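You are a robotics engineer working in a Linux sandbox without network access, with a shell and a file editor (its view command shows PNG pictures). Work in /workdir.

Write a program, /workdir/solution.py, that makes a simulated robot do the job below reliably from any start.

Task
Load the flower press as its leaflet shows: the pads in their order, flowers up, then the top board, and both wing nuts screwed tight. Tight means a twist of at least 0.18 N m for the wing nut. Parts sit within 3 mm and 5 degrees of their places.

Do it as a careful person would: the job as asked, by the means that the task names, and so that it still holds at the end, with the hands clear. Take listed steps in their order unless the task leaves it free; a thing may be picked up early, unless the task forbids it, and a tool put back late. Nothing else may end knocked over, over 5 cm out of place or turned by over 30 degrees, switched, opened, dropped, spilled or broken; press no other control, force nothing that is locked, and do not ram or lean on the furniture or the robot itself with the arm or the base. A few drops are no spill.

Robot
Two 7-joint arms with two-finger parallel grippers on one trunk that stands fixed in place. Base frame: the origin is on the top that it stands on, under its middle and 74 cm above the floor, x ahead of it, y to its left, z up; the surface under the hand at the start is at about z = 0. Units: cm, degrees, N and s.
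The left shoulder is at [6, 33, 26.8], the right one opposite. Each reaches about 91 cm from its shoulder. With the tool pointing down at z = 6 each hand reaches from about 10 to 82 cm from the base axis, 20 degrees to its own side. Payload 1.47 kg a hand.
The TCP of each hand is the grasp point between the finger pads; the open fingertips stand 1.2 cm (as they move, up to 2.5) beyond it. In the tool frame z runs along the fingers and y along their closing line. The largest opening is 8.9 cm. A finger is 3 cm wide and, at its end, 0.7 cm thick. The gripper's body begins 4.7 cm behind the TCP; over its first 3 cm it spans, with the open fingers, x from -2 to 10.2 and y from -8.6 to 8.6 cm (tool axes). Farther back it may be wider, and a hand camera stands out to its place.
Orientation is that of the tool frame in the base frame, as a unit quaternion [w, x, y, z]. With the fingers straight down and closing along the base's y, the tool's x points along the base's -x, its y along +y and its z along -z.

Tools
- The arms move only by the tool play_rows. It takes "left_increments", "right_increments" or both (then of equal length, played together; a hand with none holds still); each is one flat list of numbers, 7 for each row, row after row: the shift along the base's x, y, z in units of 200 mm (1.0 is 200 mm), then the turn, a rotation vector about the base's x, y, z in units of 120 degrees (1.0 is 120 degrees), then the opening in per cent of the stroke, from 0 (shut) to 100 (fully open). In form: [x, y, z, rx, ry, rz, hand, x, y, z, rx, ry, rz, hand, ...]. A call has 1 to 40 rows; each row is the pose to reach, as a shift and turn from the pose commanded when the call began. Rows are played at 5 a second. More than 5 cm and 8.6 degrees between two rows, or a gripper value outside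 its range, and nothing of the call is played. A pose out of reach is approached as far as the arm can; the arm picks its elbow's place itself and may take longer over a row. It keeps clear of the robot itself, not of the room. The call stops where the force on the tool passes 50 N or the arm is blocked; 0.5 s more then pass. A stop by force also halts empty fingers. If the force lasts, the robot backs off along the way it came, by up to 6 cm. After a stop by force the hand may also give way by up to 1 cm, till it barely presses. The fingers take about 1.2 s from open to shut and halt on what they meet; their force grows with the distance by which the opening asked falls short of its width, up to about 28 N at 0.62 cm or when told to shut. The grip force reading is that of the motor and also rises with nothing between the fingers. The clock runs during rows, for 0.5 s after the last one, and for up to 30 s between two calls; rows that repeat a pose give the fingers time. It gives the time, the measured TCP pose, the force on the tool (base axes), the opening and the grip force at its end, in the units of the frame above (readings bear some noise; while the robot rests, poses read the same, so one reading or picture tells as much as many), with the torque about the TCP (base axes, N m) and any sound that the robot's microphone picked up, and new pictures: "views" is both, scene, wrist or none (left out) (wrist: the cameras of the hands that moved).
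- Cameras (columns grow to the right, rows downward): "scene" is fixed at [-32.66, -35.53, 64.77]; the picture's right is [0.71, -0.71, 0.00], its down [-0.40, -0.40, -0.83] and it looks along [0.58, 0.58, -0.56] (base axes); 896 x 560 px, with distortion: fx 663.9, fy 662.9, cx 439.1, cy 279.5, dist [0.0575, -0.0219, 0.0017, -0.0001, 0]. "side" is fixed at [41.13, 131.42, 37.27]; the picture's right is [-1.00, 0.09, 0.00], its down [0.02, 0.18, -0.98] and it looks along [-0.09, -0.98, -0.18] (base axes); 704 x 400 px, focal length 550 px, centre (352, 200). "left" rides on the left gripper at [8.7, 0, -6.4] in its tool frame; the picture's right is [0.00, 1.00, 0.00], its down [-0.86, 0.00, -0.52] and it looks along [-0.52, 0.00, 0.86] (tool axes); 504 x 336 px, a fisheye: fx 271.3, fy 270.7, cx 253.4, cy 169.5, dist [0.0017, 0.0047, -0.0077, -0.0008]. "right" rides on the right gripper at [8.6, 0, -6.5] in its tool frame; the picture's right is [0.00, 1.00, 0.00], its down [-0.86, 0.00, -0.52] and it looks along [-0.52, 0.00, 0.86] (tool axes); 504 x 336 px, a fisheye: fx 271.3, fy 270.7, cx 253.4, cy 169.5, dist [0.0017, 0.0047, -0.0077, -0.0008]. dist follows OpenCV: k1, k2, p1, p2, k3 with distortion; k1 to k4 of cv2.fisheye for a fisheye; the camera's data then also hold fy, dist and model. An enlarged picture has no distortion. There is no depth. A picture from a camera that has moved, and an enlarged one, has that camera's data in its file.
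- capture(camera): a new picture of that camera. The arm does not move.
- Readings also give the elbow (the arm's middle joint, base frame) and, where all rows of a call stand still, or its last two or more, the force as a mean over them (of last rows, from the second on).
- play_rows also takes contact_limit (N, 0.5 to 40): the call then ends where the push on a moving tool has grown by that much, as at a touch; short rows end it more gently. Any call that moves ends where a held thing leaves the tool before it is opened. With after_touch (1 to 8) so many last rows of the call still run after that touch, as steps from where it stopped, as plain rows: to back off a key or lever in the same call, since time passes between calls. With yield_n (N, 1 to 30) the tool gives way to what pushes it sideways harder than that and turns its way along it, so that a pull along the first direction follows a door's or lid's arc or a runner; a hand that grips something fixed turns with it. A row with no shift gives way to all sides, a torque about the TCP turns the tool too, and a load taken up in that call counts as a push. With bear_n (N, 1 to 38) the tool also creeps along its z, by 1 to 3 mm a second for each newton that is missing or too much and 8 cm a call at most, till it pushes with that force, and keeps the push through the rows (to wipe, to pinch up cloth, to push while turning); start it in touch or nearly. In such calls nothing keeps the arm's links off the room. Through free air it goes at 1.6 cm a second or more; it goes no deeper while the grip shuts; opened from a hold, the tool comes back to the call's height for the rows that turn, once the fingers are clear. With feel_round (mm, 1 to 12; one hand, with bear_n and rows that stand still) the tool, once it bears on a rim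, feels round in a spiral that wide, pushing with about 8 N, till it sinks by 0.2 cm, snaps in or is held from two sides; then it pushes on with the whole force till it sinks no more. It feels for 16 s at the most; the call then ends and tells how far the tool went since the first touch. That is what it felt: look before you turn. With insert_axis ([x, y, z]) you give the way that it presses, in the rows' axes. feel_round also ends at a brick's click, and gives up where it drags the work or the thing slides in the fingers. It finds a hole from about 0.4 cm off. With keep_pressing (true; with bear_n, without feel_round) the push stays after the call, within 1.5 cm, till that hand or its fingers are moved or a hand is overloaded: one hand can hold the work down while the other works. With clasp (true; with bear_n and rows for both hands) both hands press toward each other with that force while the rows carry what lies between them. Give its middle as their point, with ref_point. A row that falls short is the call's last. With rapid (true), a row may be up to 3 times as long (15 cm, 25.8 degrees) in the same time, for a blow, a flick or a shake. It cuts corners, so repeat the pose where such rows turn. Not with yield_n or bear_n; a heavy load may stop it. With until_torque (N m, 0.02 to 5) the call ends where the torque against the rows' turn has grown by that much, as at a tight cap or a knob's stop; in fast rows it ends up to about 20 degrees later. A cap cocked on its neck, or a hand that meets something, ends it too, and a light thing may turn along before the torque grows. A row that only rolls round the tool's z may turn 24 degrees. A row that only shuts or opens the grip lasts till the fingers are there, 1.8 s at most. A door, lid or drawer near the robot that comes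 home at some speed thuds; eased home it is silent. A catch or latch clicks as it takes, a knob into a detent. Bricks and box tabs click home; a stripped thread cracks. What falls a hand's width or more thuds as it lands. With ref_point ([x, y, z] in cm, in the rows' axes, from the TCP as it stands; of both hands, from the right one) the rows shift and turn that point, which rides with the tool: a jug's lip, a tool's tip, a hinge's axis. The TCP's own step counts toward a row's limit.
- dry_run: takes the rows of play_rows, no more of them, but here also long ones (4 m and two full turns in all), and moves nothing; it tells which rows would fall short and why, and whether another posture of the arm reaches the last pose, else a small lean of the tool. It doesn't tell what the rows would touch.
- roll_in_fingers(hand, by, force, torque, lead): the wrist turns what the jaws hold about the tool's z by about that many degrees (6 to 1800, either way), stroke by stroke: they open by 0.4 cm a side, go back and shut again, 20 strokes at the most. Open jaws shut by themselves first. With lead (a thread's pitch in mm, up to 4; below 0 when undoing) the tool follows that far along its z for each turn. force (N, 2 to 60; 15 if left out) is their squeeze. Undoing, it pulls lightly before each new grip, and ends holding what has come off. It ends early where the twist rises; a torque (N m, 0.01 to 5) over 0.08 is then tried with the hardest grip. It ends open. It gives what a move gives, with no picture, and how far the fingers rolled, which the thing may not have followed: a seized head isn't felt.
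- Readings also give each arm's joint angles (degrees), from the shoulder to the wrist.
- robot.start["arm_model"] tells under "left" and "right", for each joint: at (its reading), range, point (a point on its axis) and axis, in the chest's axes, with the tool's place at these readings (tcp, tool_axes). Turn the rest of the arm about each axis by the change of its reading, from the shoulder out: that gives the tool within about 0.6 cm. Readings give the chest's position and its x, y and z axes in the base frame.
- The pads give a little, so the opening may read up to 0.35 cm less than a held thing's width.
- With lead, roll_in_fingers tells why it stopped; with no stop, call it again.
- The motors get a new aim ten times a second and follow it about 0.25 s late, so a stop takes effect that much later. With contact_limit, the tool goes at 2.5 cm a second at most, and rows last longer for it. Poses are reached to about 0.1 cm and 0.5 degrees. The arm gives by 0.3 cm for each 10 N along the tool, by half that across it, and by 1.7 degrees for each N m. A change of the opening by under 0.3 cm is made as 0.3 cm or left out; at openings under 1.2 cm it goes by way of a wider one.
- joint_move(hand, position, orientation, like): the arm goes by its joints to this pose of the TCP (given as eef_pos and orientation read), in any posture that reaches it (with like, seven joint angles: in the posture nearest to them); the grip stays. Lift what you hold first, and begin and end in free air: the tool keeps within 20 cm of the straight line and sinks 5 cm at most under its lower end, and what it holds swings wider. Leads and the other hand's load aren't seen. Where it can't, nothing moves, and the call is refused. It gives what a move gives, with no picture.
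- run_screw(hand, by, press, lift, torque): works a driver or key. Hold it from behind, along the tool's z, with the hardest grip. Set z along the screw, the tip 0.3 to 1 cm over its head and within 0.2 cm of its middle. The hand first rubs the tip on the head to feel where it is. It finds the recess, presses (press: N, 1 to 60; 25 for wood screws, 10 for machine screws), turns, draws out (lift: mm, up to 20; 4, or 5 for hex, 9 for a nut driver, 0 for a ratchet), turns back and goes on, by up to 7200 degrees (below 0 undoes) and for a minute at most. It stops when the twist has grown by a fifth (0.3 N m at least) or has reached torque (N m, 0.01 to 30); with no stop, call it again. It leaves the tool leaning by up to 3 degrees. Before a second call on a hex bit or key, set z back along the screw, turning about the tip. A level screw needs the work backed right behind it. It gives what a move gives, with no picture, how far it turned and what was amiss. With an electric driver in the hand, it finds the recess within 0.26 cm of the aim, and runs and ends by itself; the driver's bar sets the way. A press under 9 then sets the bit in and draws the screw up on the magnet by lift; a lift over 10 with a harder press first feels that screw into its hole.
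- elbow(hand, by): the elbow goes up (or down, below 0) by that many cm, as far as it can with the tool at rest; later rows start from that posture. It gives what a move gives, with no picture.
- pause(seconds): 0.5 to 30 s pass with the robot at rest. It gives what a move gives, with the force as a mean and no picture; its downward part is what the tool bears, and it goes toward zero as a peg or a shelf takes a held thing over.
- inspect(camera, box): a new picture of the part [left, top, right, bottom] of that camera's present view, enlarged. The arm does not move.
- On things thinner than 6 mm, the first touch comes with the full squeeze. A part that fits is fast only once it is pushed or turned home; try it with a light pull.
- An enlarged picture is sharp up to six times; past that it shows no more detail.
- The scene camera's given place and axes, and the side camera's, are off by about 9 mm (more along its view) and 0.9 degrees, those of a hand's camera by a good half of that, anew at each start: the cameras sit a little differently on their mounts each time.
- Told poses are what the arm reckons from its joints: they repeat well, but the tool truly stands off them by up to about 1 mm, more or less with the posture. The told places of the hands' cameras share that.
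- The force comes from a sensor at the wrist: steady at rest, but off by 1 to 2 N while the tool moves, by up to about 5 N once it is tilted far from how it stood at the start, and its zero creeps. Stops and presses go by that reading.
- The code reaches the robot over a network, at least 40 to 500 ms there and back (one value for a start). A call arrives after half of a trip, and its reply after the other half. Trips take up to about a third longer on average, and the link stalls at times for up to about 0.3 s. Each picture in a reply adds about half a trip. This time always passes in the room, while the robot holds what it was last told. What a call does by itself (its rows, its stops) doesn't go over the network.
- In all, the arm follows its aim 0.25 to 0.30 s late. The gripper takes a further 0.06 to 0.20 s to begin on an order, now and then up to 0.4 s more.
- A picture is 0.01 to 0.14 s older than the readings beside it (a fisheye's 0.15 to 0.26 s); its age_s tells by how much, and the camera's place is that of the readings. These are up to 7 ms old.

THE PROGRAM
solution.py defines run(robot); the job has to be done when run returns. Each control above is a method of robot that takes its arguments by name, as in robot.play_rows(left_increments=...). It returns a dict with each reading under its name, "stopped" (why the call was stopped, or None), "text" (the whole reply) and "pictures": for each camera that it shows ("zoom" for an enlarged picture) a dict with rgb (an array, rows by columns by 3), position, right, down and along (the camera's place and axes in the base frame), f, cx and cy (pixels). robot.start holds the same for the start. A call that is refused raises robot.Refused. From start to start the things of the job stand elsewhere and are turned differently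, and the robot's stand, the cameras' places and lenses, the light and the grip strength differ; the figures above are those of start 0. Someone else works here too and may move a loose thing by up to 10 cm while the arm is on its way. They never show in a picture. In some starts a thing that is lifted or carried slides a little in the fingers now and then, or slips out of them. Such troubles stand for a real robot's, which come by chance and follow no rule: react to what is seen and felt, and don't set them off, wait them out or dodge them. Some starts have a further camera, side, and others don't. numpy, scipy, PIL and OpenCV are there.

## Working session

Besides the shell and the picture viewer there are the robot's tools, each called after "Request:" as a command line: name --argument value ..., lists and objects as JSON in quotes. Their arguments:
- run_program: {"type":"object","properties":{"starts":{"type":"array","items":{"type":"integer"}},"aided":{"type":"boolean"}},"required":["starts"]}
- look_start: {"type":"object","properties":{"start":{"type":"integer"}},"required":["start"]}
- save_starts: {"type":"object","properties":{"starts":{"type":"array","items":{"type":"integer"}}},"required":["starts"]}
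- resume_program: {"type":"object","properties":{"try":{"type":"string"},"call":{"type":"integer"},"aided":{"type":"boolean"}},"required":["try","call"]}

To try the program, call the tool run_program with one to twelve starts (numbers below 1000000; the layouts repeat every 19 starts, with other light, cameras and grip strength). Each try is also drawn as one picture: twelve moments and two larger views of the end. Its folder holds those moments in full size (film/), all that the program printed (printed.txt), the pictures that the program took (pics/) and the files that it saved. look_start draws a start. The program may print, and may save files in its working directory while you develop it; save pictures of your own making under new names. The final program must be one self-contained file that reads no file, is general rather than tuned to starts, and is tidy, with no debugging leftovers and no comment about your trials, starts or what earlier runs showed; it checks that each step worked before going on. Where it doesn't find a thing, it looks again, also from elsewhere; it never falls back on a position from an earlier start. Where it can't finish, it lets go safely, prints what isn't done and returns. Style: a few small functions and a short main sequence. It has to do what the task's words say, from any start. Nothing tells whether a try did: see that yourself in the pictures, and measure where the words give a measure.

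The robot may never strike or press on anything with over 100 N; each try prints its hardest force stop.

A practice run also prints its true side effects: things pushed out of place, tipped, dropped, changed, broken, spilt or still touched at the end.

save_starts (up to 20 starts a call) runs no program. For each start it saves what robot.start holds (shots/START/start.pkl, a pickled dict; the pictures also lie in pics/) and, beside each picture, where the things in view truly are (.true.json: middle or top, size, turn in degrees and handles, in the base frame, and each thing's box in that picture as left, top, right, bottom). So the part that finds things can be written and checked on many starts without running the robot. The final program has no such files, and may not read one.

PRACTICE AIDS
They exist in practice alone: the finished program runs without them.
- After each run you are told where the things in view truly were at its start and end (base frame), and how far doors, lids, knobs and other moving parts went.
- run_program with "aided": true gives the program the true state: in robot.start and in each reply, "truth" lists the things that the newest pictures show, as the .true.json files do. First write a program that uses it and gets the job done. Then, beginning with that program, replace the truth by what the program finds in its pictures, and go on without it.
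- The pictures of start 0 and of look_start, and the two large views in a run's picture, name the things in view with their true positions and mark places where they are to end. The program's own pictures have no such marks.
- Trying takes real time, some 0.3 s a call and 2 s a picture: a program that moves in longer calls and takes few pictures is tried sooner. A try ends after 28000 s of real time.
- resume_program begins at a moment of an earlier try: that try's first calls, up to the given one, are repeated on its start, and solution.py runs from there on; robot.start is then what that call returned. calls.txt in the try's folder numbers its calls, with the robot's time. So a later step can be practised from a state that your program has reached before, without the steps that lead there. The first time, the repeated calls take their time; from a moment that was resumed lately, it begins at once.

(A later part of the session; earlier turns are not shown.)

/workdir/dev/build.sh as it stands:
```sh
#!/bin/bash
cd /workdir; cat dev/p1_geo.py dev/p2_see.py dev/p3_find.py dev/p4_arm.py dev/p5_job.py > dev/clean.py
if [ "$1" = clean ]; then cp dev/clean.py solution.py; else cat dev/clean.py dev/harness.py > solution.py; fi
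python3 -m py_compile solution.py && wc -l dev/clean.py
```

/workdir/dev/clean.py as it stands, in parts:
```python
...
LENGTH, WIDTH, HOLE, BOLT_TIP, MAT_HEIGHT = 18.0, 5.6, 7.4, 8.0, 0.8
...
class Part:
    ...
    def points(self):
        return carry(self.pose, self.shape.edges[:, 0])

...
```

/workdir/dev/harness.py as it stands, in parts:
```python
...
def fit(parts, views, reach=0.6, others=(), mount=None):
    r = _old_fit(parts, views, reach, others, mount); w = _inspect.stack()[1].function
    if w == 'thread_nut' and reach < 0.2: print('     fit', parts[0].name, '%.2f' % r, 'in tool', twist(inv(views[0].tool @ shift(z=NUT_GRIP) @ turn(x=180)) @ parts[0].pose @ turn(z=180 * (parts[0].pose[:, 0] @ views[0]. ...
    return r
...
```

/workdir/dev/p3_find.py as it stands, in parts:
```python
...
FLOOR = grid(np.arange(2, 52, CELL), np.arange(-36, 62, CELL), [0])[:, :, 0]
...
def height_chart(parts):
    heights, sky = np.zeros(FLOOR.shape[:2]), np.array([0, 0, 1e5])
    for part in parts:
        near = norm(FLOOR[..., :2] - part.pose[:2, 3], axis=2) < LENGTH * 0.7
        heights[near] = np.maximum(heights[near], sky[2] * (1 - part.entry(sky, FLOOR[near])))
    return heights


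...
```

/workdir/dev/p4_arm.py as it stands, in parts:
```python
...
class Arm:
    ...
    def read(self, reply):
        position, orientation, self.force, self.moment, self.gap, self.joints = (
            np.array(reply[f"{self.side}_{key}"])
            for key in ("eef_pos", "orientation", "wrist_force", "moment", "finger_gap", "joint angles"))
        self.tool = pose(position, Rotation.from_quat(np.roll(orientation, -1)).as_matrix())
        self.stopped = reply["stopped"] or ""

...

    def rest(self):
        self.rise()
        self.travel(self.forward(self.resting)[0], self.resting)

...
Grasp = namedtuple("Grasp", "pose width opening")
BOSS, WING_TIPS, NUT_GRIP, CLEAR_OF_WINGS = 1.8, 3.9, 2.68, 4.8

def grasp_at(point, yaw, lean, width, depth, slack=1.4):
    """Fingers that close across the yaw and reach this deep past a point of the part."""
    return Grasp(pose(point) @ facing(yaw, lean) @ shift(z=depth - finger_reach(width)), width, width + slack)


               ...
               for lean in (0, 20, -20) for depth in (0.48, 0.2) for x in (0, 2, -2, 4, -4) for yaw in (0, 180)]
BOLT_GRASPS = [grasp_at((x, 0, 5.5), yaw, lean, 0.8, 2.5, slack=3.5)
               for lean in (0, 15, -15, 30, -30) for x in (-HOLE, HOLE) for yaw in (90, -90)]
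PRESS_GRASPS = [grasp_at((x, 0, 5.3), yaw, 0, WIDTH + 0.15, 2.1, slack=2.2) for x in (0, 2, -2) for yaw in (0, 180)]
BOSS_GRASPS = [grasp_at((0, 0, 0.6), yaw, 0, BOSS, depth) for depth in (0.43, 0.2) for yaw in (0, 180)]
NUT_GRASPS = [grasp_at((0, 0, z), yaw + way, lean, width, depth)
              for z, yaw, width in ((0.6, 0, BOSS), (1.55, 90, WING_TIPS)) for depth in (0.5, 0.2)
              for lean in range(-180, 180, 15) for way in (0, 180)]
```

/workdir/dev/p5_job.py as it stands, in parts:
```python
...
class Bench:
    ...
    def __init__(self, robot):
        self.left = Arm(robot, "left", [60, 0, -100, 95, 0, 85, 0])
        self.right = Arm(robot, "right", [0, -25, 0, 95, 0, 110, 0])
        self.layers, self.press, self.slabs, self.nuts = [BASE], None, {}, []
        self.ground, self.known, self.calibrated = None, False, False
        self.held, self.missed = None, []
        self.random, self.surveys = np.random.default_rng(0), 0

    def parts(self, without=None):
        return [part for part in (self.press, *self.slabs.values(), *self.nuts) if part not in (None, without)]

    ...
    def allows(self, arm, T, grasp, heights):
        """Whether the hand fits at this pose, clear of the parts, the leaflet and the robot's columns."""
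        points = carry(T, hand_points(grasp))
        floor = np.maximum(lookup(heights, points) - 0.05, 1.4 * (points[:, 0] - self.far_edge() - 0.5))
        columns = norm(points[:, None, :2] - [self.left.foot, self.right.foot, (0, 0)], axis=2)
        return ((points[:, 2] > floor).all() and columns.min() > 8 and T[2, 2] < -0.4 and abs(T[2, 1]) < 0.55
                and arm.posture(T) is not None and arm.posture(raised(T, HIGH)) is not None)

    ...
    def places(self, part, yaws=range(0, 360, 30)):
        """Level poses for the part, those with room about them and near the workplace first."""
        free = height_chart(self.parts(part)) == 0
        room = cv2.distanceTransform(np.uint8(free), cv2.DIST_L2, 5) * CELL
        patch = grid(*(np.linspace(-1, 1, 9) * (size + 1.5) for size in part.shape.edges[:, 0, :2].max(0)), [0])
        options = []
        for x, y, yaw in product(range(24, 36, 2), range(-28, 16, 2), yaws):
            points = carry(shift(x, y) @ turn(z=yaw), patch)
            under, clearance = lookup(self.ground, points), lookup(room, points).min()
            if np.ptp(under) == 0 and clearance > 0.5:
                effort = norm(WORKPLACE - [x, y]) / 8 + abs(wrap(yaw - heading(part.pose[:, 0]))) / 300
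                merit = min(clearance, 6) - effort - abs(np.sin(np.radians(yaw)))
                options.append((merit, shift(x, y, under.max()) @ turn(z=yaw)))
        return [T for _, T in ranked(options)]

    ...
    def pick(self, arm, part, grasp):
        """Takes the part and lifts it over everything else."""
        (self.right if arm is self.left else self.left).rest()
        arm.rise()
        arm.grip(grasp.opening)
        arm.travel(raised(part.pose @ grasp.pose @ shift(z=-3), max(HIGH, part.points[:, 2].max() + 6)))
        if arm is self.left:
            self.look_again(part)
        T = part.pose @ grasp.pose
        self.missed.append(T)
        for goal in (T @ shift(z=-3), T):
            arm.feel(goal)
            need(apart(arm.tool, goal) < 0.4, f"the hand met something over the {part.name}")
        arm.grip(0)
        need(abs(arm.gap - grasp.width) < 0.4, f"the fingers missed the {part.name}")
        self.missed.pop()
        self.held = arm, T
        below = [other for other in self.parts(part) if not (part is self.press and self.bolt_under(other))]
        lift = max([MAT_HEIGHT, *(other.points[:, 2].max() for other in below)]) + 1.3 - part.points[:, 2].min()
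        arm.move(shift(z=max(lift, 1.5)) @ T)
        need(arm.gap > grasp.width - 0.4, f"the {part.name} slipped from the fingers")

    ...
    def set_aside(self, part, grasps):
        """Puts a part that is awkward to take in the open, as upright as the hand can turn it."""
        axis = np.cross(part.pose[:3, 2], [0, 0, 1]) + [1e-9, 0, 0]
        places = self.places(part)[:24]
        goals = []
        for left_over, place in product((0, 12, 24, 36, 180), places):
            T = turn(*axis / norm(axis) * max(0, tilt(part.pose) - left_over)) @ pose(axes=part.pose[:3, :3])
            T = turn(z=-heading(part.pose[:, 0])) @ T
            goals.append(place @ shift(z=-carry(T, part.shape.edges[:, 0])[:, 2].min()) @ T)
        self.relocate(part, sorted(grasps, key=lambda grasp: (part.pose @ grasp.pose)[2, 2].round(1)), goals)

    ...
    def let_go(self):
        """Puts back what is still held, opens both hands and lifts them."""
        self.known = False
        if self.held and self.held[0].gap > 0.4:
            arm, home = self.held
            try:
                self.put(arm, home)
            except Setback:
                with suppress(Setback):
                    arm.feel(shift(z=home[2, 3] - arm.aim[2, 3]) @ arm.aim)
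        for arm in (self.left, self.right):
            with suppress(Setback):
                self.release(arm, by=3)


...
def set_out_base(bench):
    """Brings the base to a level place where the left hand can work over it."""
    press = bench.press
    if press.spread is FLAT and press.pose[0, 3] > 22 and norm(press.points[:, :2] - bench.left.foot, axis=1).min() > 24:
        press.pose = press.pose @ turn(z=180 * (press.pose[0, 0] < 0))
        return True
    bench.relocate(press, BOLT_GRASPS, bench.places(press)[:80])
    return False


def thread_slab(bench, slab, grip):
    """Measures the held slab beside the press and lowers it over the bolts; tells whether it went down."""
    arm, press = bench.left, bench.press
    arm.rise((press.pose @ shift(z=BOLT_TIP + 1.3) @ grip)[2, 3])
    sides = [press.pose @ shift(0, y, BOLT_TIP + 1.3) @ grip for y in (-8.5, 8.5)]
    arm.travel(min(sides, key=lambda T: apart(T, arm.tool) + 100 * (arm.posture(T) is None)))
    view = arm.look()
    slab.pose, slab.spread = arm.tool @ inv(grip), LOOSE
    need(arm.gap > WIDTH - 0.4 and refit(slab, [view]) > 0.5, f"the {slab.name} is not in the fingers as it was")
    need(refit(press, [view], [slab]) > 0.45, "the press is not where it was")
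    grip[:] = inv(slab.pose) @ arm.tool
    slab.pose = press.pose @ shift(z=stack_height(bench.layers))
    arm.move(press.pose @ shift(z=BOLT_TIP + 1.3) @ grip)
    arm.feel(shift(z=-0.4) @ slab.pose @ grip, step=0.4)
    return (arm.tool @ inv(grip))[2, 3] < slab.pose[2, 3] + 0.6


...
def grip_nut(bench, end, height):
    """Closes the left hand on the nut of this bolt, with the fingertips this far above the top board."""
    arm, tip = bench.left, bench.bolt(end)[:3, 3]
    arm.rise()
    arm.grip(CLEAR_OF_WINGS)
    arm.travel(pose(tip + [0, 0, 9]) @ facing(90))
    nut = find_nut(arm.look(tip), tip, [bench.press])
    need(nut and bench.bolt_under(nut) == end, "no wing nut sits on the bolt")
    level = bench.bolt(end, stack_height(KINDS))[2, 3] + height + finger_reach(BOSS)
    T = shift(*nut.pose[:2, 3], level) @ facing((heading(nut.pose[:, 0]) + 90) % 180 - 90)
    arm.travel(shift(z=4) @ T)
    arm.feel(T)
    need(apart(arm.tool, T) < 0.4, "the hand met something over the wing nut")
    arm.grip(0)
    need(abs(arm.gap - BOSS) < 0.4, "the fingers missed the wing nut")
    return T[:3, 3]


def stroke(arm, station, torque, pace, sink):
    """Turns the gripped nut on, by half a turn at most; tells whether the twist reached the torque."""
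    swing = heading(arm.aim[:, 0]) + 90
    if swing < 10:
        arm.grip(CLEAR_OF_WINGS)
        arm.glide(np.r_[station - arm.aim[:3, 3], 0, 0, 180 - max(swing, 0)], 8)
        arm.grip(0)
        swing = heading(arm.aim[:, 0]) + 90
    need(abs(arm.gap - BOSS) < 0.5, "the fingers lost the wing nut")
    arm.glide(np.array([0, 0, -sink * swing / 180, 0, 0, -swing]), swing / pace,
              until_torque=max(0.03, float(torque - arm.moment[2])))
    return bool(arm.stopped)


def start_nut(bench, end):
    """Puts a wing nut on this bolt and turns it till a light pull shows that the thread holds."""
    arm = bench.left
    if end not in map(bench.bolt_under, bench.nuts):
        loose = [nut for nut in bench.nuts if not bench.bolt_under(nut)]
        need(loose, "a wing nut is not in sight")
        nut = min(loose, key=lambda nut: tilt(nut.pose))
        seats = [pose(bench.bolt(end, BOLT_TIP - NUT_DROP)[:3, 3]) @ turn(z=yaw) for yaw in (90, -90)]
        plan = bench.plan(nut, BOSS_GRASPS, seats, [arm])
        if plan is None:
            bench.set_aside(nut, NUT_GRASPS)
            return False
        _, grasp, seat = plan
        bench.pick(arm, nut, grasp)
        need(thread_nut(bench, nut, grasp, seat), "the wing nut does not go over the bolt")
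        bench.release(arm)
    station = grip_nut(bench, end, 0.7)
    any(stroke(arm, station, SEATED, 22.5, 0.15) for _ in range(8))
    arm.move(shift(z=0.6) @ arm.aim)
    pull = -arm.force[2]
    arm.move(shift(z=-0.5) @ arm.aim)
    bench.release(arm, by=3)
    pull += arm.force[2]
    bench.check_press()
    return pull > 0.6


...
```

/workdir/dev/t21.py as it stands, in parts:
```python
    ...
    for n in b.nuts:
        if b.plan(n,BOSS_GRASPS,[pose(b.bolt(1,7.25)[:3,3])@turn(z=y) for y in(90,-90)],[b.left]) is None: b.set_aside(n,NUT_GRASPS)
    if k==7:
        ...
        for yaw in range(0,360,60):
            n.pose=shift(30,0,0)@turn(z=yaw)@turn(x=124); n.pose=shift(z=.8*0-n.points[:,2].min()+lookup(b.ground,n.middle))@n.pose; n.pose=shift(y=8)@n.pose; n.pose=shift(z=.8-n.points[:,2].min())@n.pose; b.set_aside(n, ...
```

```bash
cd /workdir && python3 - <<'E'
s=open('dev/p4_arm.py').read()
a=s.index('BOSS_GRASPS =')
s=s[:a]+'''NUT_GRASPS = [grasp_at((0, 0, z), yaw, lean, width, depth) for lean in (0, 15, -15, 30, -30)
              for z, width, depth in ((0.6, BOSS, 0.4 - abs(lean) / 70), (1.7, WING, 0.25 - abs(lean) / 50)) for yaw in (0, 180)]
TURNING_GRASPS = [grasp_at((0, 0, z), yaw + way, lean, width, depth)
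                  for z, yaw, width in ((0.6, 0, BOSS), (1.55, 90, WING_TIPS)) for depth in (0.5, 0.3)
                  for lean in range(-180, 180, 10) for way in (0, 180)]
'''
s=s.replace("BOSS, WING_TIPS, NUT_GRIP, CLEAR_OF_WINGS = 1.8, 3.9, 2.68, 4.8","BOSS, WING, WING_TIPS, CLEAR_OF_WINGS = 1.8, 0.36, 3.9, 4.8")
s=s.replace("width, width + slack)","width, max(width, BOSS) + slack)").replace("slack=3.5","slack=2.5")
s=s.replace('''    def rest(self):''','''    def holds(self, width):
        return abs(self.gap - width) < min(0.4, 0.6 * width)

    def rest(self):''')
open('dev/p4_arm.py','w').write(s)
s=open('dev/p5_job.py').read()
s=s.replace("bench.set_aside(nut, NUT_GRASPS)","bench.set_aside(nut, NUT_GRASPS + TURNING_GRASPS)").replace("BOSS_GRASPS","NUT_GRASPS")
s=s.replace("(0, 12, 24, 36, 180)","(0, 12, 24, 33, 90, 180)")
s=s.replace("abs(arm.gap - grasp.width) < 0.4","arm.holds(grasp.width)").replace("arm.gap > grasp.width - 0.4","arm.holds(grasp.width)").replace("arm.gap > WIDTH - 0.4","arm.holds(WIDTH)").replace("abs(arm.gap - BOSS) < 0.4","arm.holds(BOSS)").replace("abs(arm.gap - BOSS) < 0.5","arm.holds(BOSS)").replace("self.held[0].gap > 0.4","self.held[0].gap > WING / 2")
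s=s.replace("[60, 0, -100, 95, 0, 85, 0]","[60, 0, -110, 80, 0, 100, 0]").replace("[0, -25, 0, 95, 0, 110, 0]","[0, -30, 0, 85, 0, 125, 0]")
s=s.replace('''        free = height_chart(self.parts(part)) == 0
''','''        free = (height_chart(self.parts(part)) == 0) & (norm(FLOOR[..., None, :2] - self.columns, axis=3) > [22, 15, 15]).all(2)
''')
s=s.replace("norm(points[:, None, :2] - [self.left.foot, self.right.foot, (0, 0)], axis=2)","norm(points[:, None, :2] - self.columns, axis=2)")
s=s.replace('''        self.layers, self.press, self.slabs''','''        self.columns = np.array([self.left.foot, self.right.foot, (0, 0)])
        self.layers, self.press, self.slabs''',1)
s=s.replace("axis=1).min() > 24:","axis=1).min() > 22:")
open('dev/p5_job.py','w').write(s)
E
sed -i 's/BOSS_GRASPS/NUT_GRASPS/' dev/t20.py; sed -i 's/b.set_aside(n,NUT_GRASPS)/b.set_aside(n,NUT_GRASPS+TURNING_GRASPS)/g; s/BOSS_GRASPS/NUT_GRASPS/; s/turn(x=124)/turn(x=124 if yaw<180 else 90)/' dev/t21.py; sed -i 's/NUT_GRIP/2.68/' dev/harness.py; dev/build.sh; python3 dev/t20.py | sed 's/butt:ok corn:ok//; s/plai:ok//' ; python3 dev/t21.py
```

```text
1100 dev/clean.py
[35.1 67.7 45. ] [-0.  0. -1.] [-0.1  0.  -0. ]
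[ 27.1 -33.   56.1] [ 0.  0. -1.] [ 0.  -0.   0.1]
0 1.5s pres:l[  7.4   5.5 -11.8] to [ 30. -24.   0.] y-59  dog :ok  top :ok wing:l[0.  2.7 0. ][ 14.6 -11.6   0.8] wing:l[0.  2.7 0. ][22.1 -3.1  1.6]
1 1.5s pres:l[-7.4  5.5 23.5] to [ 34. -16.   0.] y0  dog :l[-0.   2.3  0. ]  top :ok wing:l[0.  2.7 0. ][24.7  9.6  1.6] wing:l[0.  2.7 0. ][41.2 -3.4  0.8]
2 1.6s pres:l[  7.4   5.5 -11.8] to [ 34. -26.   0.] y180  dog :ok  top :ok wing:l[0.  2.7 0. ][ 20.5 -12.5   0.8] wing:l[0.  2.7 0. ][22.3 -0.6  1.6]
3 1.6s pres:l[-7.4  5.5 -0. ] to [ 34. -26.   0.] y180  dog :ok  top :ok wing:l[0.  2.7 0. ][ 15.8 -12.    0.8] wing:l[0.  2.7 0. ][22.  -3.6  1.6]
4 1.6s pres:l[  7.4   5.5 -11.8] to [ 30. -12.   0.] y180  dog :ok  top :ok wing:l[0.  2.7 0. ][25.   6.5  1.6] wing:l[0.  2.7 0. ][25.3  0.1  0.8]
5 1.6s pres:l[-7.4  5.5 -0. ] to [ 32. -26.   0.] y-59  dog :NONE  top :ok wing:l[ 0.6  2.8 15. ][24.9 -9.2  0.8] wing:l[ 0.6  2.8 15. ][35.2 -9.6  0.8]
6 1.6s pres:l[  7.4   5.5 -11.8] to [ 34. -16.   0.] y0  dog :ok  top :ok wing:l[0.  2.7 0. ][20.   2.6  1.6] wing:l[0.  2.7 0. ][21.3 -3.6  0.8]
7 1.6s pres:l[  7.4   5.5 -11.8] to [ 34. -24.   0.] y-30  dog :ok  top :ok wing:NONE[11.4 -5.8  1. ] wing:l[0.  2.7 0. ][ 17.  -11.5   0.8]
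8 1.6s pres:l[-7.4  5.5 23.5] to [ 30. -12.   0.] y0  dog :ok  top :ok wing:l[ -1.4   4.1 -30. ][19.9 18.2  1.6] wing:l[0.  2.7 0. ][20.1  2.4  0.8]
9 1.6s pres:l[  7.4   5.5 -11.8] to [ 34. -22.   0.] y-30  dog :ok  top :ok wing:l[0.  2.7 0. ][21.3  7.7  1.6] wing:l[0.  2.7 0. ][21.2 -5.3  0.8]
10 1.6s pres:l[  7.4   5.5 -11.8] to [ 34. -16.   0.] y180  dog :ok  top :l[-0.   2.3  0. ] wing:l[0.  2.7 0. ][24.2  9.8  1.6] wing:l[0.  2.7 0. ][23.  -1.9  0.8]
11 1.6s pres:l[-7.4  5.5 11.8] to [ 34. -24.   0.] y-149  dog :ok  top :ok wing:l[0.  2.7 0. ][42.4 -0.8  1.6] wing:l[0.  3.9 0. ][12.7 -0.7  0.9]
12 1.5s pres:l[  7.4   5.5 -11.8] to [ 34. -18.   0.] y0  dog :ok  top :ok wing:l[0.  2.7 0. ][18.5 10.   1.6] wing:l[0.  2.7 0. ][17.6 -9.   0.8]
13 1.5s pres:l[ 7.4  5.5 -0. ] to [ 28. -20.   0.] y-59  dog :ok  top :ok wing:l[0.  2.7 0. ][27.1 11.4  1.6] wing:l[0.  2.7 0. ][ 34.7 -10.4   0.8]
14 1.5s pres:l[-7.4  5.5 23.5] to [ 34. -12.   0.] y-149  dog :ok  top :l[2.  2.3 0. ] wing:l[ 1.4  4.1 30. ][13.   6.4  0.8] wing:NONE[13.5 12.2  1.2]
15 1.4s pres:r[-7.4  5.5 11.8] to [ 32. -14.   0.] y180  dog :ok  top :ok wing:l[0.  2.7 0. ][25.8  5.9  0.8] wing:l[ -1.4   4.1 -30. ][21.1 19.5  1.6]
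16 1.5s pres:l[ -7.4   5.5 -11.8] to [ 28. -20.   0.] y119 butt:l[-0.   2.3  0. ] corn:NONE dog :l[-0.   2.3  0. ] plai:l[ -0.7   2.6 -20. ] top :l[-0.   2.3  0. ] wing:l[0.  2.7 0. ][22.2 11.2  1.6] wing:l[0.  2.7 0. ][ 37.3 -11.7   0.8]
17 1.4s pres:l[-7.4  5.5 23.5] to [ 30. -12.   0.] y180  dog :ok  top :ok wing:l[0.  2.7 0. ][22.7  1.5  0.8] wing:l[0.  3.9 0. ][23.3  9.5  1.2]
18 1.6s pres:l[  7.4   5.5 -11.8] to [ 34. -22.   0.] y0  dog :ok  top :ok wing:l[0.  2.7 0. ][20.1 -8.3  0.8] wing:l[0.  2.7 0. ][19.  10.   1.6]
[  0.  -30.3   0.   85.5  -0.  124.8   0. ] [35.1 67.7 45. ]
5 0.2s dog :r[0.  2.3 0. ] [14.4 18.4  1.4] tilt 0 w5.6 hand tilt 0 -> [32.  10.   0.8] resid 0 hand 0
7 0.2s wing:l[  0.    0.5 -90.7] [11.4 -5.8  1. ] tilt 124 w3.9 hand tilt 4 -> [30.   4.   1.7] resid 90 hand 30
7 0.4s wing:l[  0.    0.2 -97.5] [30.   7.3  1.7] tilt 124 w3.9 hand tilt 6 -> [30.   4.   1.7] resid 90 hand 40
7 0.3s wing:l[  0.    0.2 -97.5] [30.6  7.7  1.7] tilt 124 w3.9 hand tilt 6 -> [30.   4.   1.7] resid 90 hand 40
7 0.4s wing:l[  0.    0.2 -97.5] [30.6  8.3  1.7] tilt 124 w3.9 hand tilt 6 -> [30.   4.   1.7] resid 90 hand 40
7 0.4s wing:l[  0.    2.3 -54.3] [30.   8.8  1.7] tilt 90 w3.9 hand tilt 20 -> [30.  4.  1.] resid 12 hand 58
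7 0.4s wing:l[  0.    2.3 -54.3] [29.3  8.4  1.7] tilt 90 w3.9 hand tilt 20 -> [30.  4.  1.] resid 12 hand 58
7 0.4s wing:l[  0.    2.3 -54.3] [29.3  7.6  1.7] tilt 90 w3.9 hand tilt 20 -> [30.  4.  1.] resid 12 hand 58
14 0.3s wing:l[ 0.   2.8 39. ] [13.5 12.2  1.2] tilt 38 w3.9 hand tilt 12 -> [28.   2.   0.2] resid 12 hand 38
```

```bash
cd /workdir && sed -i 's/range(-28, 16, 2)/range(-24, 16, 2)/; s/> \[22, 15, 15\]/> [22, 14, 14]/' dev/p5_job.py && dev/build.sh
```

```text
1100 dev/clean.py
```

Request:
run_program --starts '[19,26,34,24]' --aided true

```text
start 19: the program ran to its end; ended at 740 s after 366 calls; force stops 0; side effects: none; picture: runs/010_start19/film.png
truly, at the start (base frame, cm): press base middle [18.3, 18.9, 4.8], turned -90.0 degrees; buttercup pad middle [33.7, 8.4, 1.3], turned 0.0 degrees; cornflower pad middle [33.7, 35.4, 1.3], turned 0.0 degrees; dog rose pad middle [33.7, 17.4, 1.3], turned 0.0 degrees; plain pad middle [33.7, 26.4, 1.3], turned 0.0 degrees; top board middle [38.3, -7.7, 1.2], turned -84.0 degrees; wing nut middle [14.6, -11.6, 1.1], turned -155.0 degrees; wing nut middle [22.1, -3.1, 1.9], turned 19.0 degrees; leaflet middle [55.4, 17.9, 13.3], turned -90.0 degrees; craft board middle [28.8, 17.8, 0.4], turned -90.0 degrees; welcome sign middle [61.7, -21.4, 2.5], turned -90.0 degrees
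truly, at the end (base frame, cm): press base middle [28.2, -24.0, 4.0], turned -61.0 degrees; buttercup pad middle [33.7, 8.4, 1.3], turned 0.0 degrees; cornflower pad middle [33.7, 35.4, 1.3], turned 0.0 degrees; dog rose pad middle [33.7, 17.4, 1.3], turned 0.0 degrees; plain pad middle [33.7, 26.4, 1.3], turned 0.0 degrees; top board middle [38.3, -7.7, 1.2], turned -84.0 degrees; wing nut middle [14.6, -11.6, 1.1], turned -155.0 degrees; wing nut middle [22.1, -3.1, 1.9], turned 19.0 degrees; craft board middle [28.8, 17.8, 0.4], turned -90.0 degrees; leaflet middle [55.4, 17.9, 13.3], turned -90.0 degrees
<survey [25.1   2.79 26.01] yaw 7 lean 22 F [-0.1  0.1 -0.3] Mz 0.01 gap 8.87 J [ 70 -28   0 141 -24  64  86]  
   . 699.7 l travel<travel<survey [ 24.7  -13.42  25.92] yaw 12 lean 25 F [-0.4  0.2 -0.8] Mz -0.01 gap 8.87 J [ 74   4   5 109 -27  69 101]  
   . 701.0 pic 76 look<survey
   . 705.1 l travel<travel<survey [26.34 -5.55 26.01] yaw -52 lean 3 F [-0.1 -0.1  0.1] Mz 0.01 gap 8.87 J [ 66  -8  -2 121  -3  66  13]  
   . 708.1 l travel<travel<survey [28.03  2.29 26.01] yaw 246 lean 21 F [-0.3 -0.3  0.4] Mz 0.01 gap 8.87 J [ 44 -25   0 139  22  61 -80]  
   . 709.4 pic 77 look<survey
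   . 712.2 l travel<survey [25.75 22.42 26.02] yaw 199 lean 20 F [ 0.1 -0.2  0.1] Mz 0.00 gap 8.87 J [  17  -38   -1  143   11   90 -146]  
   . 713.5 pic 78 look<survey
713.5 appraise_press [1.8s] 2 0.47 press [33.65  8.63  3.65] y-0 t11 err [ 5.45 32.63 -0.35] y60.9 t0
713.5 appraise_press [1.9s] 2 0.47 press [33.65  8.63  3.65] y-0 t11 err [ 5.45 32.63 -0.35] y60.9 t0
Setback: the press is not to be seen as it should be
   . 731.9 l grip<release<let_go [25.76 22.39 26.01] yaw 199 lean 20 F [ 0.1 -0.3  0. ] Mz -0.01 gap 8.87 J [  17  -37   -1  143   11   90 -146]  
   . 733.1 l move<rise<release<let_go [25.77 22.42 28.98] yaw 199 lean 20 F [ 0.  -0.4  0.5] Mz -0.02 gap 8.87 J [  17  -38   -1  138   11   95 -145]  
   . 734.3 r grip<release<let_go [ 27.1  -33.02  56.11] yaw 0 lean 0 F [ 0.  -0.1  0.1] Mz 0.02 gap 8.87 J [  0 -30   0  85   0 125   0]  
   . 735.6 r move<rise<release<let_go [ 27.07 -33.02  59.1 ] yaw 0 lean 0 F [ 0.  -0.1 -0.1] Mz 0.01 gap 8.87 J [  0 -25   0  74   0 130   0]  
   . 736.6 l grip<release<let_go [25.75 22.44 28.97] yaw 199 lean 20 F [ 0.1 -0.2  0.4] Mz -0.02 gap 8.87 J [  17  -37   -1  138   11   95 -145]  
   . 737.9 l move<rise<release<let_go [25.74 22.44 32.05] yaw 199 lean 20 F [ 0.1 -0.4  0.3] Mz -0.02 gap 8.87 J [  18  -37   -2  133   11  100 -144]  
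   . 739.0 r grip<release<let_go [ 27.08 -33.01  59.07] yaw 0 lean 0 F [ 0.2 -0.2 -0.1] Mz 0.01 gap 8.87 J [  0 -25   0  74   0 130   0]  
   . 740.3 r move<rise<release<let_go [ 27.04 -33.02  62.09] yaw 0 lean 0 F [ 0.1 -0.3 -0.1] Mz 0.01 gap 8.87 J [  0 -18   0  60   0 137   0]  
Not done: set out the base, load the buttercup pad, load the cornflower pad, load the dog rose pad, load the plain pad, load the top board, start the first wing nut, start the second wing nut, tighten the first wing nut, tighten the second wing nut, check that the first wing nut is still tight
clock 740.3 cpu 177

start 26: the program ran to its end; ended at 544 s after 301 calls; force stops 0; side effects: none; picture: runs/010_start26/film.png
truly, at the start (base frame, cm): press base middle [18.3, 18.9, 4.8], turned -90.0 degrees; buttercup pad middle [33.7, 8.4, 1.3], turned 0.0 degrees; cornflower pad middle [34.0, 37.5, 1.3], turned 0.0 degrees; dog rose pad middle [33.7, 17.4, 1.3], turned 0.0 degrees; plain pad middle [33.7, 26.4, 1.3], turned 0.0 degrees; top board middle [31.4, -8.1, 1.2], turned 147.0 degrees; wing nut middle [11.6, -5.7, 0.8], turned 107.0 degrees; wing nut middle [17.0, -11.5, 1.1], turned -52.0 degrees; leaflet middle [55.4, 17.9, 13.3], turned -90.0 degrees; craft board middle [28.8, 17.8, 0.4], turned -90.0 degrees; welcome sign middle [61.7, -21.4, 2.5], turned -90.0 degrees
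truly, at the end (base frame, cm): press base middle [18.3, 18.9, 4.8], turned -90.0 degrees; buttercup pad middle [33.7, 8.4, 1.3], turned 0.0 degrees; cornflower pad middle [34.0, 37.5, 1.3], turned 0.0 degrees; dog rose pad middle [33.7, 17.4, 1.3], turned 0.0 degrees; plain pad middle [33.7, 26.4, 1.3], turned 0.0 degrees; top board middle [31.4, -8.1, 1.2], turned 147.0 degrees; wing nut middle [11.6, -5.7, 0.8], turned 107.0 degrees; wing nut middle [17.0, -11.5, 1.1], turned -52.0 degrees; craft board middle [28.8, 17.8, 0.4], turned -90.0 degrees; leaflet middle [55.4, 17.9, 13.3], turned -90.0 degrees
.96] yaw -0 lean 22 F [0.3 1.1 0.3] Mz -0.06 gap 8.87 J [ 50 -67   0 163 -17  71  54]  
   . 507.8 pic 63 look<survey
   . 510.2 l travel<travel<survey [25.06  2.84 26.  ] yaw 7 lean 21 F [0.3 1.4 0.4] Mz -0.06 gap 8.87 J [ 70 -28   0 141 -23  64  86]  
   . 511.6 l travel<travel<survey [ 24.73 -13.45  26.07] yaw 13 lean 25 F [0.  1.  0.4] Mz -0.06 gap 8.87 J [ 75   5   4 109 -27  70 101]  
   . 512.6 pic 64 look<survey
   . 517.1 l travel<survey [28.01  2.37 25.98] yaw 246 lean 21 F [ 1.4  1.4 -1. ] Mz -0.07 gap 8.87 J [ 44 -25   0 139  23  61 -81]  
   . 518.1 pic 65 look<survey
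   . 521.1 l travel<survey [25.76 22.41 26.01] yaw 200 lean 20 F [ 1.2  1.2 -0.6] Mz 0.01 gap 8.87 J [  17  -38   -1  143   11   90 -146]  
   . 522.1 pic 66 look<survey
522.1 appraise_press [1.7s] 2 0.49 press [33.8   8.76  3.69] y-0 t12 err [ 15.5  -10.14  -1.11] y89.9 t0
522.1 appraise_press [1.6s] 2 0.49 press [33.8   8.76  3.69] y-0 t12 err [ 15.5  -10.14  -1.11] y89.9 t0
Setback: the press is not to be seen as it should be
   . 537.6 l grip<release<let_go [25.77 22.42 26.01] yaw 200 lean 20 F [ 1.2  1.3 -0.5] Mz 0.02 gap 8.87 J [  17  -38   -1  143   11   90 -146]  
   . 538.6 l move<rise<release<let_go [25.79 22.45 29.  ] yaw 200 lean 20 F [ 0.9  1.1 -0.7] Mz 0.01 gap 8.87 J [  17  -38   -1  139   11   95 -145]  
   . 539.4 r grip<release<let_go [ 27.1  -33.01  56.16] yaw -0 lean 0 F [ 0.  -0.5 -0.1] Mz 0.01 gap 8.87 J [  0 -30   0  85   0 125   0]  
   . 540.5 r move<rise<release<let_go [ 27.07 -33.02  59.13] yaw -0 lean 0 F [ 0.1 -0.4  0. ] Mz 0.00 gap 8.87 J [  0 -25   0  74   0 131   0]  
   . 541.3 l grip<release<let_go [25.79 22.45 28.98] yaw 200 lean 20 F [ 1.   1.2 -0.7] Mz 0.02 gap 8.87 J [  17  -38   -1  139   11   95 -145]  
   . 542.2 l move<rise<release<let_go [25.75 22.46 32.07] yaw 200 lean 20 F [ 1.   1.2 -0.9] Mz 0.01 gap 8.87 J [  17  -37   -2  133   11  100 -144]  
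   . 543.0 r grip<release<let_go [ 27.08 -33.02  59.09] yaw -0 lean 0 F [-0.2 -0.4  0.1] Mz 0.00 gap 8.87 J [  0 -25   0  74   0 131   0]  
   . 544.0 r move<rise<release<let_go [ 27.1  -32.99  62.09] yaw -0 lean 0 F [-0.3 -0.4  0.1] Mz 0.00 gap 8.87 J [  0 -18   0  60   0 138   0]  
Not done: set out the base, load the buttercup pad, load the cornflower pad, load the dog rose pad, load the plain pad, load the top board, start the first wing nut, start the second wing nut, tighten the first wing nut, tighten the second wing nut, check that the first wing nut is still tight
clock 544.0 cpu 171

start 34: the program ran to its end; ended at 616 s after 318 calls; force stops 0; side effects: none; picture: runs/010_start34/film.png
truly, at the start (base frame, cm): press base middle [17.6, 33.2, 4.5], turned 98.0 degrees; buttercup pad middle [38.7, 23.4, 1.3], turned 0.0 degrees; cornflower pad middle [38.7, 50.4, 1.3], turned 0.0 degrees; dog rose pad middle [38.7, 32.4, 1.3], turned 0.0 degrees; plain pad middle [38.7, 41.4, 1.3], turned 0.0 degrees; top board middle [37.8, 5.5, 1.1], turned 80.0 degrees; wing nut middle [25.8, 5.9, 1.1], turned -125.0 degrees; wing nut middle [21.1, 19.5, 1.9], turned 73.0 degrees; craft board middle [33.8, 32.8, 0.4], turned -90.0 degrees; leaflet middle [59.9, 31.2, 13.3], turned -90.0 degrees; welcome sign middle [66.7, -6.4, 2.5], turned -90.0 degrees
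truly, at the end (base frame, cm): press base middle [17.6, 33.2, 4.5], turned 98.0 degrees; buttercup pad middle [38.7, 23.4, 1.3], turned 0.0 degrees; cornflower pad middle [38.7, 50.4, 1.3], turned 0.0 degrees; dog rose pad middle [38.7, 32.4, 1.3], turned 0.0 degrees; plain pad middle [38.7, 41.4, 1.3], turned 0.0 degrees; top board middle [37.8, 5.5, 1.1], turned 80.0 degrees; wing nut middle [25.8, 5.9, 1.1], turned -125.0 degrees; wing nut middle [21.1, 19.5, 1.9], turned 73.0 degrees; craft board middle [33.8, 32.8, 0.4], turned -90.0 degrees; leaflet middle [59.9, 31.2, 13.3], turned -90.0 degrees
1] Mz -0.03 gap 8.87 J [ 44 -25   0 139  22  61 -81]  ['hardest press of base, trunk or arm so far: 32 N', 'stops so far: 2']
   . 590.0 pic 67 look<survey
   . 593.3 l travel<survey [25.85 22.42 26.04] yaw 199 lean 20 F [ 0.  -0.5  0.1] Mz -0.03 gap 8.87 J [  17  -37   -1  143   11   90 -146]  ['hardest press of base, trunk or arm so far: 32 N', 'stops so far: 2']
   . 594.5 pic 68 look<survey
Setback: the press is not to be seen as it should be
   . 608.7 l grip<release<let_go [25.85 22.42 26.03] yaw 199 lean 20 F [ 0.1 -0.6  0.2] Mz -0.02 gap 8.87 J [  17  -37   -1  143   11   90 -146]  ['hardest press of base, trunk or arm so far: 32 N', 'stops so far: 2']
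   . 609.9 l move<rise<release<let_go [25.81 22.43 28.96] yaw 199 lean 20 F [-0.1 -0.6  0.1] Mz -0.03 gap 8.87 J [  17  -38   -1  138   11   95 -145]  ['hardest press of base, trunk or arm so far: 32 N', 'stops so far: 2']
   . 610.8 r grip<release<let_go [ 27.09 -32.99  56.13] yaw 0 lean 0 F [ 0.   0.3 -0.3] Mz 0.01 gap 8.87 J [  0 -30   0  85   0 125   0]  ['hardest press of base, trunk or arm so far: 32 N', 'stops so far: 2']
   . 612.0 r move<rise<release<let_go [ 27.07 -32.99  59.13] yaw 0 lean 0 F [ 0.1  0.4 -0.2] Mz -0.01 gap 8.87 J [  0 -25   0  74   0 130   0]  ['hardest press of base, trunk or arm so far: 32 N', 'stops so far: 2']
   . 613.0 l grip<release<let_go [25.81 22.43 28.96] yaw 199 lean 20 F [-0.1 -0.7  0.1] Mz -0.03 gap 8.87 J [  17  -37   -1  138   11   95 -145]  ['hardest press of base, trunk or arm so far: 32 N', 'stops so far: 2']
   . 614.1 l move<rise<release<let_go [25.74 22.47 32.03] yaw 200 lean 20 F [ 0.1 -0.7  0.3] Mz -0.03 gap 8.87 J [  18  -37   -2  133   11  100 -144]  ['hardest press of base, trunk or arm so far: 32 N', 'stops so far: 2']
   . 615.1 r grip<release<let_go [ 27.08 -32.98  59.09] yaw 0 lean 0 F [-0.1  0.5 -0.2] Mz -0.01 gap 8.87 J [  0 -25   0  74   0 130   0]  ['hardest press of base, trunk or arm so far: 32 N', 'stops so far: 2']
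   . 616.2 r move<rise<release<let_go [ 27.08 -32.98  62.08] yaw 0 lean 0 F [ 0.   0.7 -0.3] Mz 0.00 gap 8.87 J [  0 -18   0  61   0 137   0]  ['hardest press of base, trunk or arm so far: 32 N', 'stops so far: 2']
Not done: set out the base, load the buttercup pad, load the cornflower pad, load the dog rose pad, load the plain pad, load the top board, start the first wing nut, start the second wing nut, tighten the first wing nut, tighten the second wing nut, check that the first wing nut is still tight
clock 616.2 cpu 155

start 24: the program ran to its end; ended at 642 s after 344 calls; force stops 0; side effects: none; picture: runs/010_start24/film.png
truly, at the start (base frame, cm): press base middle [15.5, -10.5, 4.4], turned -75.0 degrees; buttercup pad middle [33.7, 8.4, 1.3], turned 0.0 degrees; cornflower pad middle [33.7, 35.4, 1.3], turned 0.0 degrees; dog rose pad middle [14.4, 18.4, 1.3], turned 50.0 degrees; plain pad middle [33.7, 26.4, 1.3], turned 0.0 degrees; top board middle [33.7, -0.6, 1.4], turned 0.0 degrees; wing nut middle [24.9, -9.2, 1.1], turned 86.0 degrees; wing nut middle [35.2, -9.6, 1.1], turned 135.0 degrees; leaflet middle [55.4, 17.9, 13.3], turned -90.0 degrees; craft board middle [28.8, 17.8, 0.4], turned -90.0 degrees; welcome sign middle [61.7, -21.4, 2.5], turned -90.0 degrees
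truly, at the end (base frame, cm): press base middle [15.5, -10.5, 4.4], turned -75.0 degrees; buttercup pad middle [33.7, 8.4, 1.3], turned 0.0 degrees; cornflower pad middle [33.7, 35.4, 1.3], turned 0.0 degrees; dog rose pad middle [14.4, 18.4, 1.3], turned 50.0 degrees; plain pad middle [33.7, 26.4, 1.3], turned 0.0 degrees; top board middle [33.7, -0.6, 1.4], turned 0.0 degrees; wing nut middle [24.9, -9.2, 1.1], turned 86.0 degrees; wing nut middle [35.2, -9.6, 1.1], turned 135.0 degrees; craft board middle [28.8, 17.8, 0.4], turned -90.0 degrees; leaflet middle [55.4, 17.9, 13.3], turned -90.0 degrees
.46  1.21] y-0 t0 err [ 0.12  0.06 -0.09] y-0.0 t0
      top bo [33.8  -0.57  1.39] y-0 t0 err [ 0.1   0.03 -0.01] y-0.0 t0
      cornfl [33.83 35.45  1.19] y-0 t0 err [ 0.13  0.05 -0.11] y-0.0 t0
      dog ro [14.49 18.47  1.22] y49 t0 err [ 0.09  0.07 -0.08] y-0.5 t0
      wing n [35.41 -9.4   0.84] y135 t0 err [ 0.21  0.2  -0.26] y-0.1 t0
      wing n [25.15 -9.01  0.8 ] y87 t1 err [ 0.25  0.19 -0.3 ] y0.8 t0
621.1 plan [0.1s] press left grasp [-7.4  -0.    5.49 -0.   -0.   90.  ] w0.8 goal [ 34. -20.   0.] y0 t0
   . 622.9 l move<rise<pick<relocate [23.12 -9.73 13.98] yaw 199 lean 0 F [-0.7  0.6  0.3] Mz 0.00 gap 8.88 J [ 60   5   8 127  -1  48 -92]  
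   . 624.7 l grip<pick<relocate<set_out_base [23.11 -9.69 14.02] yaw 199 lean 0 F [-0.7  0.5  0.3] Mz 0.00 gap 4.35 J [ 60   5   8 127  -1  49 -92]  
   . 629.8 l travel<pick<relocate<set_out_base [26.35  9.81 13.99] yaw 90 lean 13 F [-0.5  0.4  0.4] Mz 0.03 gap 4.35 J [ 42 -32   3 164  16  40 122]  
   . 631.0 pic 74 look<look_again<pick<relocate
Setback: the press is not where it was
   . 633.4 l grip<release<let_go [26.34  9.81 13.98] yaw 90 lean 13 F [-0.6  0.4  0.5] Mz 0.03 gap 7.35 J [ 42 -32   3 164  16  40 122]  
   . 634.6 l move<rise<release<let_go [26.35  9.84 17.06] yaw 90 lean 13 F [-0.5  0.6  0.2] Mz 0.02 gap 7.35 J [ 41 -36   3 161  15  47 124]  
   . 635.6 r grip<release<let_go [ 27.11 -32.95  56.11] yaw -0 lean 0 F [ 0.1 -0.5 -0.2] Mz 0.00 gap 8.88 J [  0 -30   0  85   0 125   0]  
   . 636.8 r move<rise<release<let_go [ 27.12 -32.99  59.12] yaw -0 lean 0 F [ 0.1 -0.2 -0.3] Mz 0.00 gap 8.88 J [  0 -25   0  74   0 131   0]  
   . 638.1 l grip<release<let_go [26.34  9.85 17.02] yaw 90 lean 13 F [-0.5  0.6  0.4] Mz 0.02 gap 8.85 J [ 41 -36   3 161  15  47 124]  
   . 639.3 l move<rise<release<let_go [26.4   9.81 19.96] yaw 90 lean 13 F [-0.5  0.5  0.3] Mz 0.02 gap 8.85 J [ 40 -39   3 158  14  53 125]  
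   . 640.4 r grip<release<let_go [ 27.12 -32.99  59.1 ] yaw -0 lean 0 F [ 0.1  0.  -0.2] Mz 0.01 gap 8.88 J [  0 -25   0  74   0 131   0]  
   . 641.6 r move<rise<release<let_go [ 27.09 -33.    62.13] yaw -0 lean 0 F [ 0.3 -0.2 -0.4] Mz 0.00 gap 8.88 J [  0 -18   0  60   0 138   0]  
Not done: set out the base, load the buttercup pad, load the cornflower pad, load the dog rose pad, load the plain pad, load the top board, start the first wing nut, start the second wing nut, tighten the first wing nut, tighten the second wing nut, check that the first wing nut is still tight
clock 641.6 cpu 151
```

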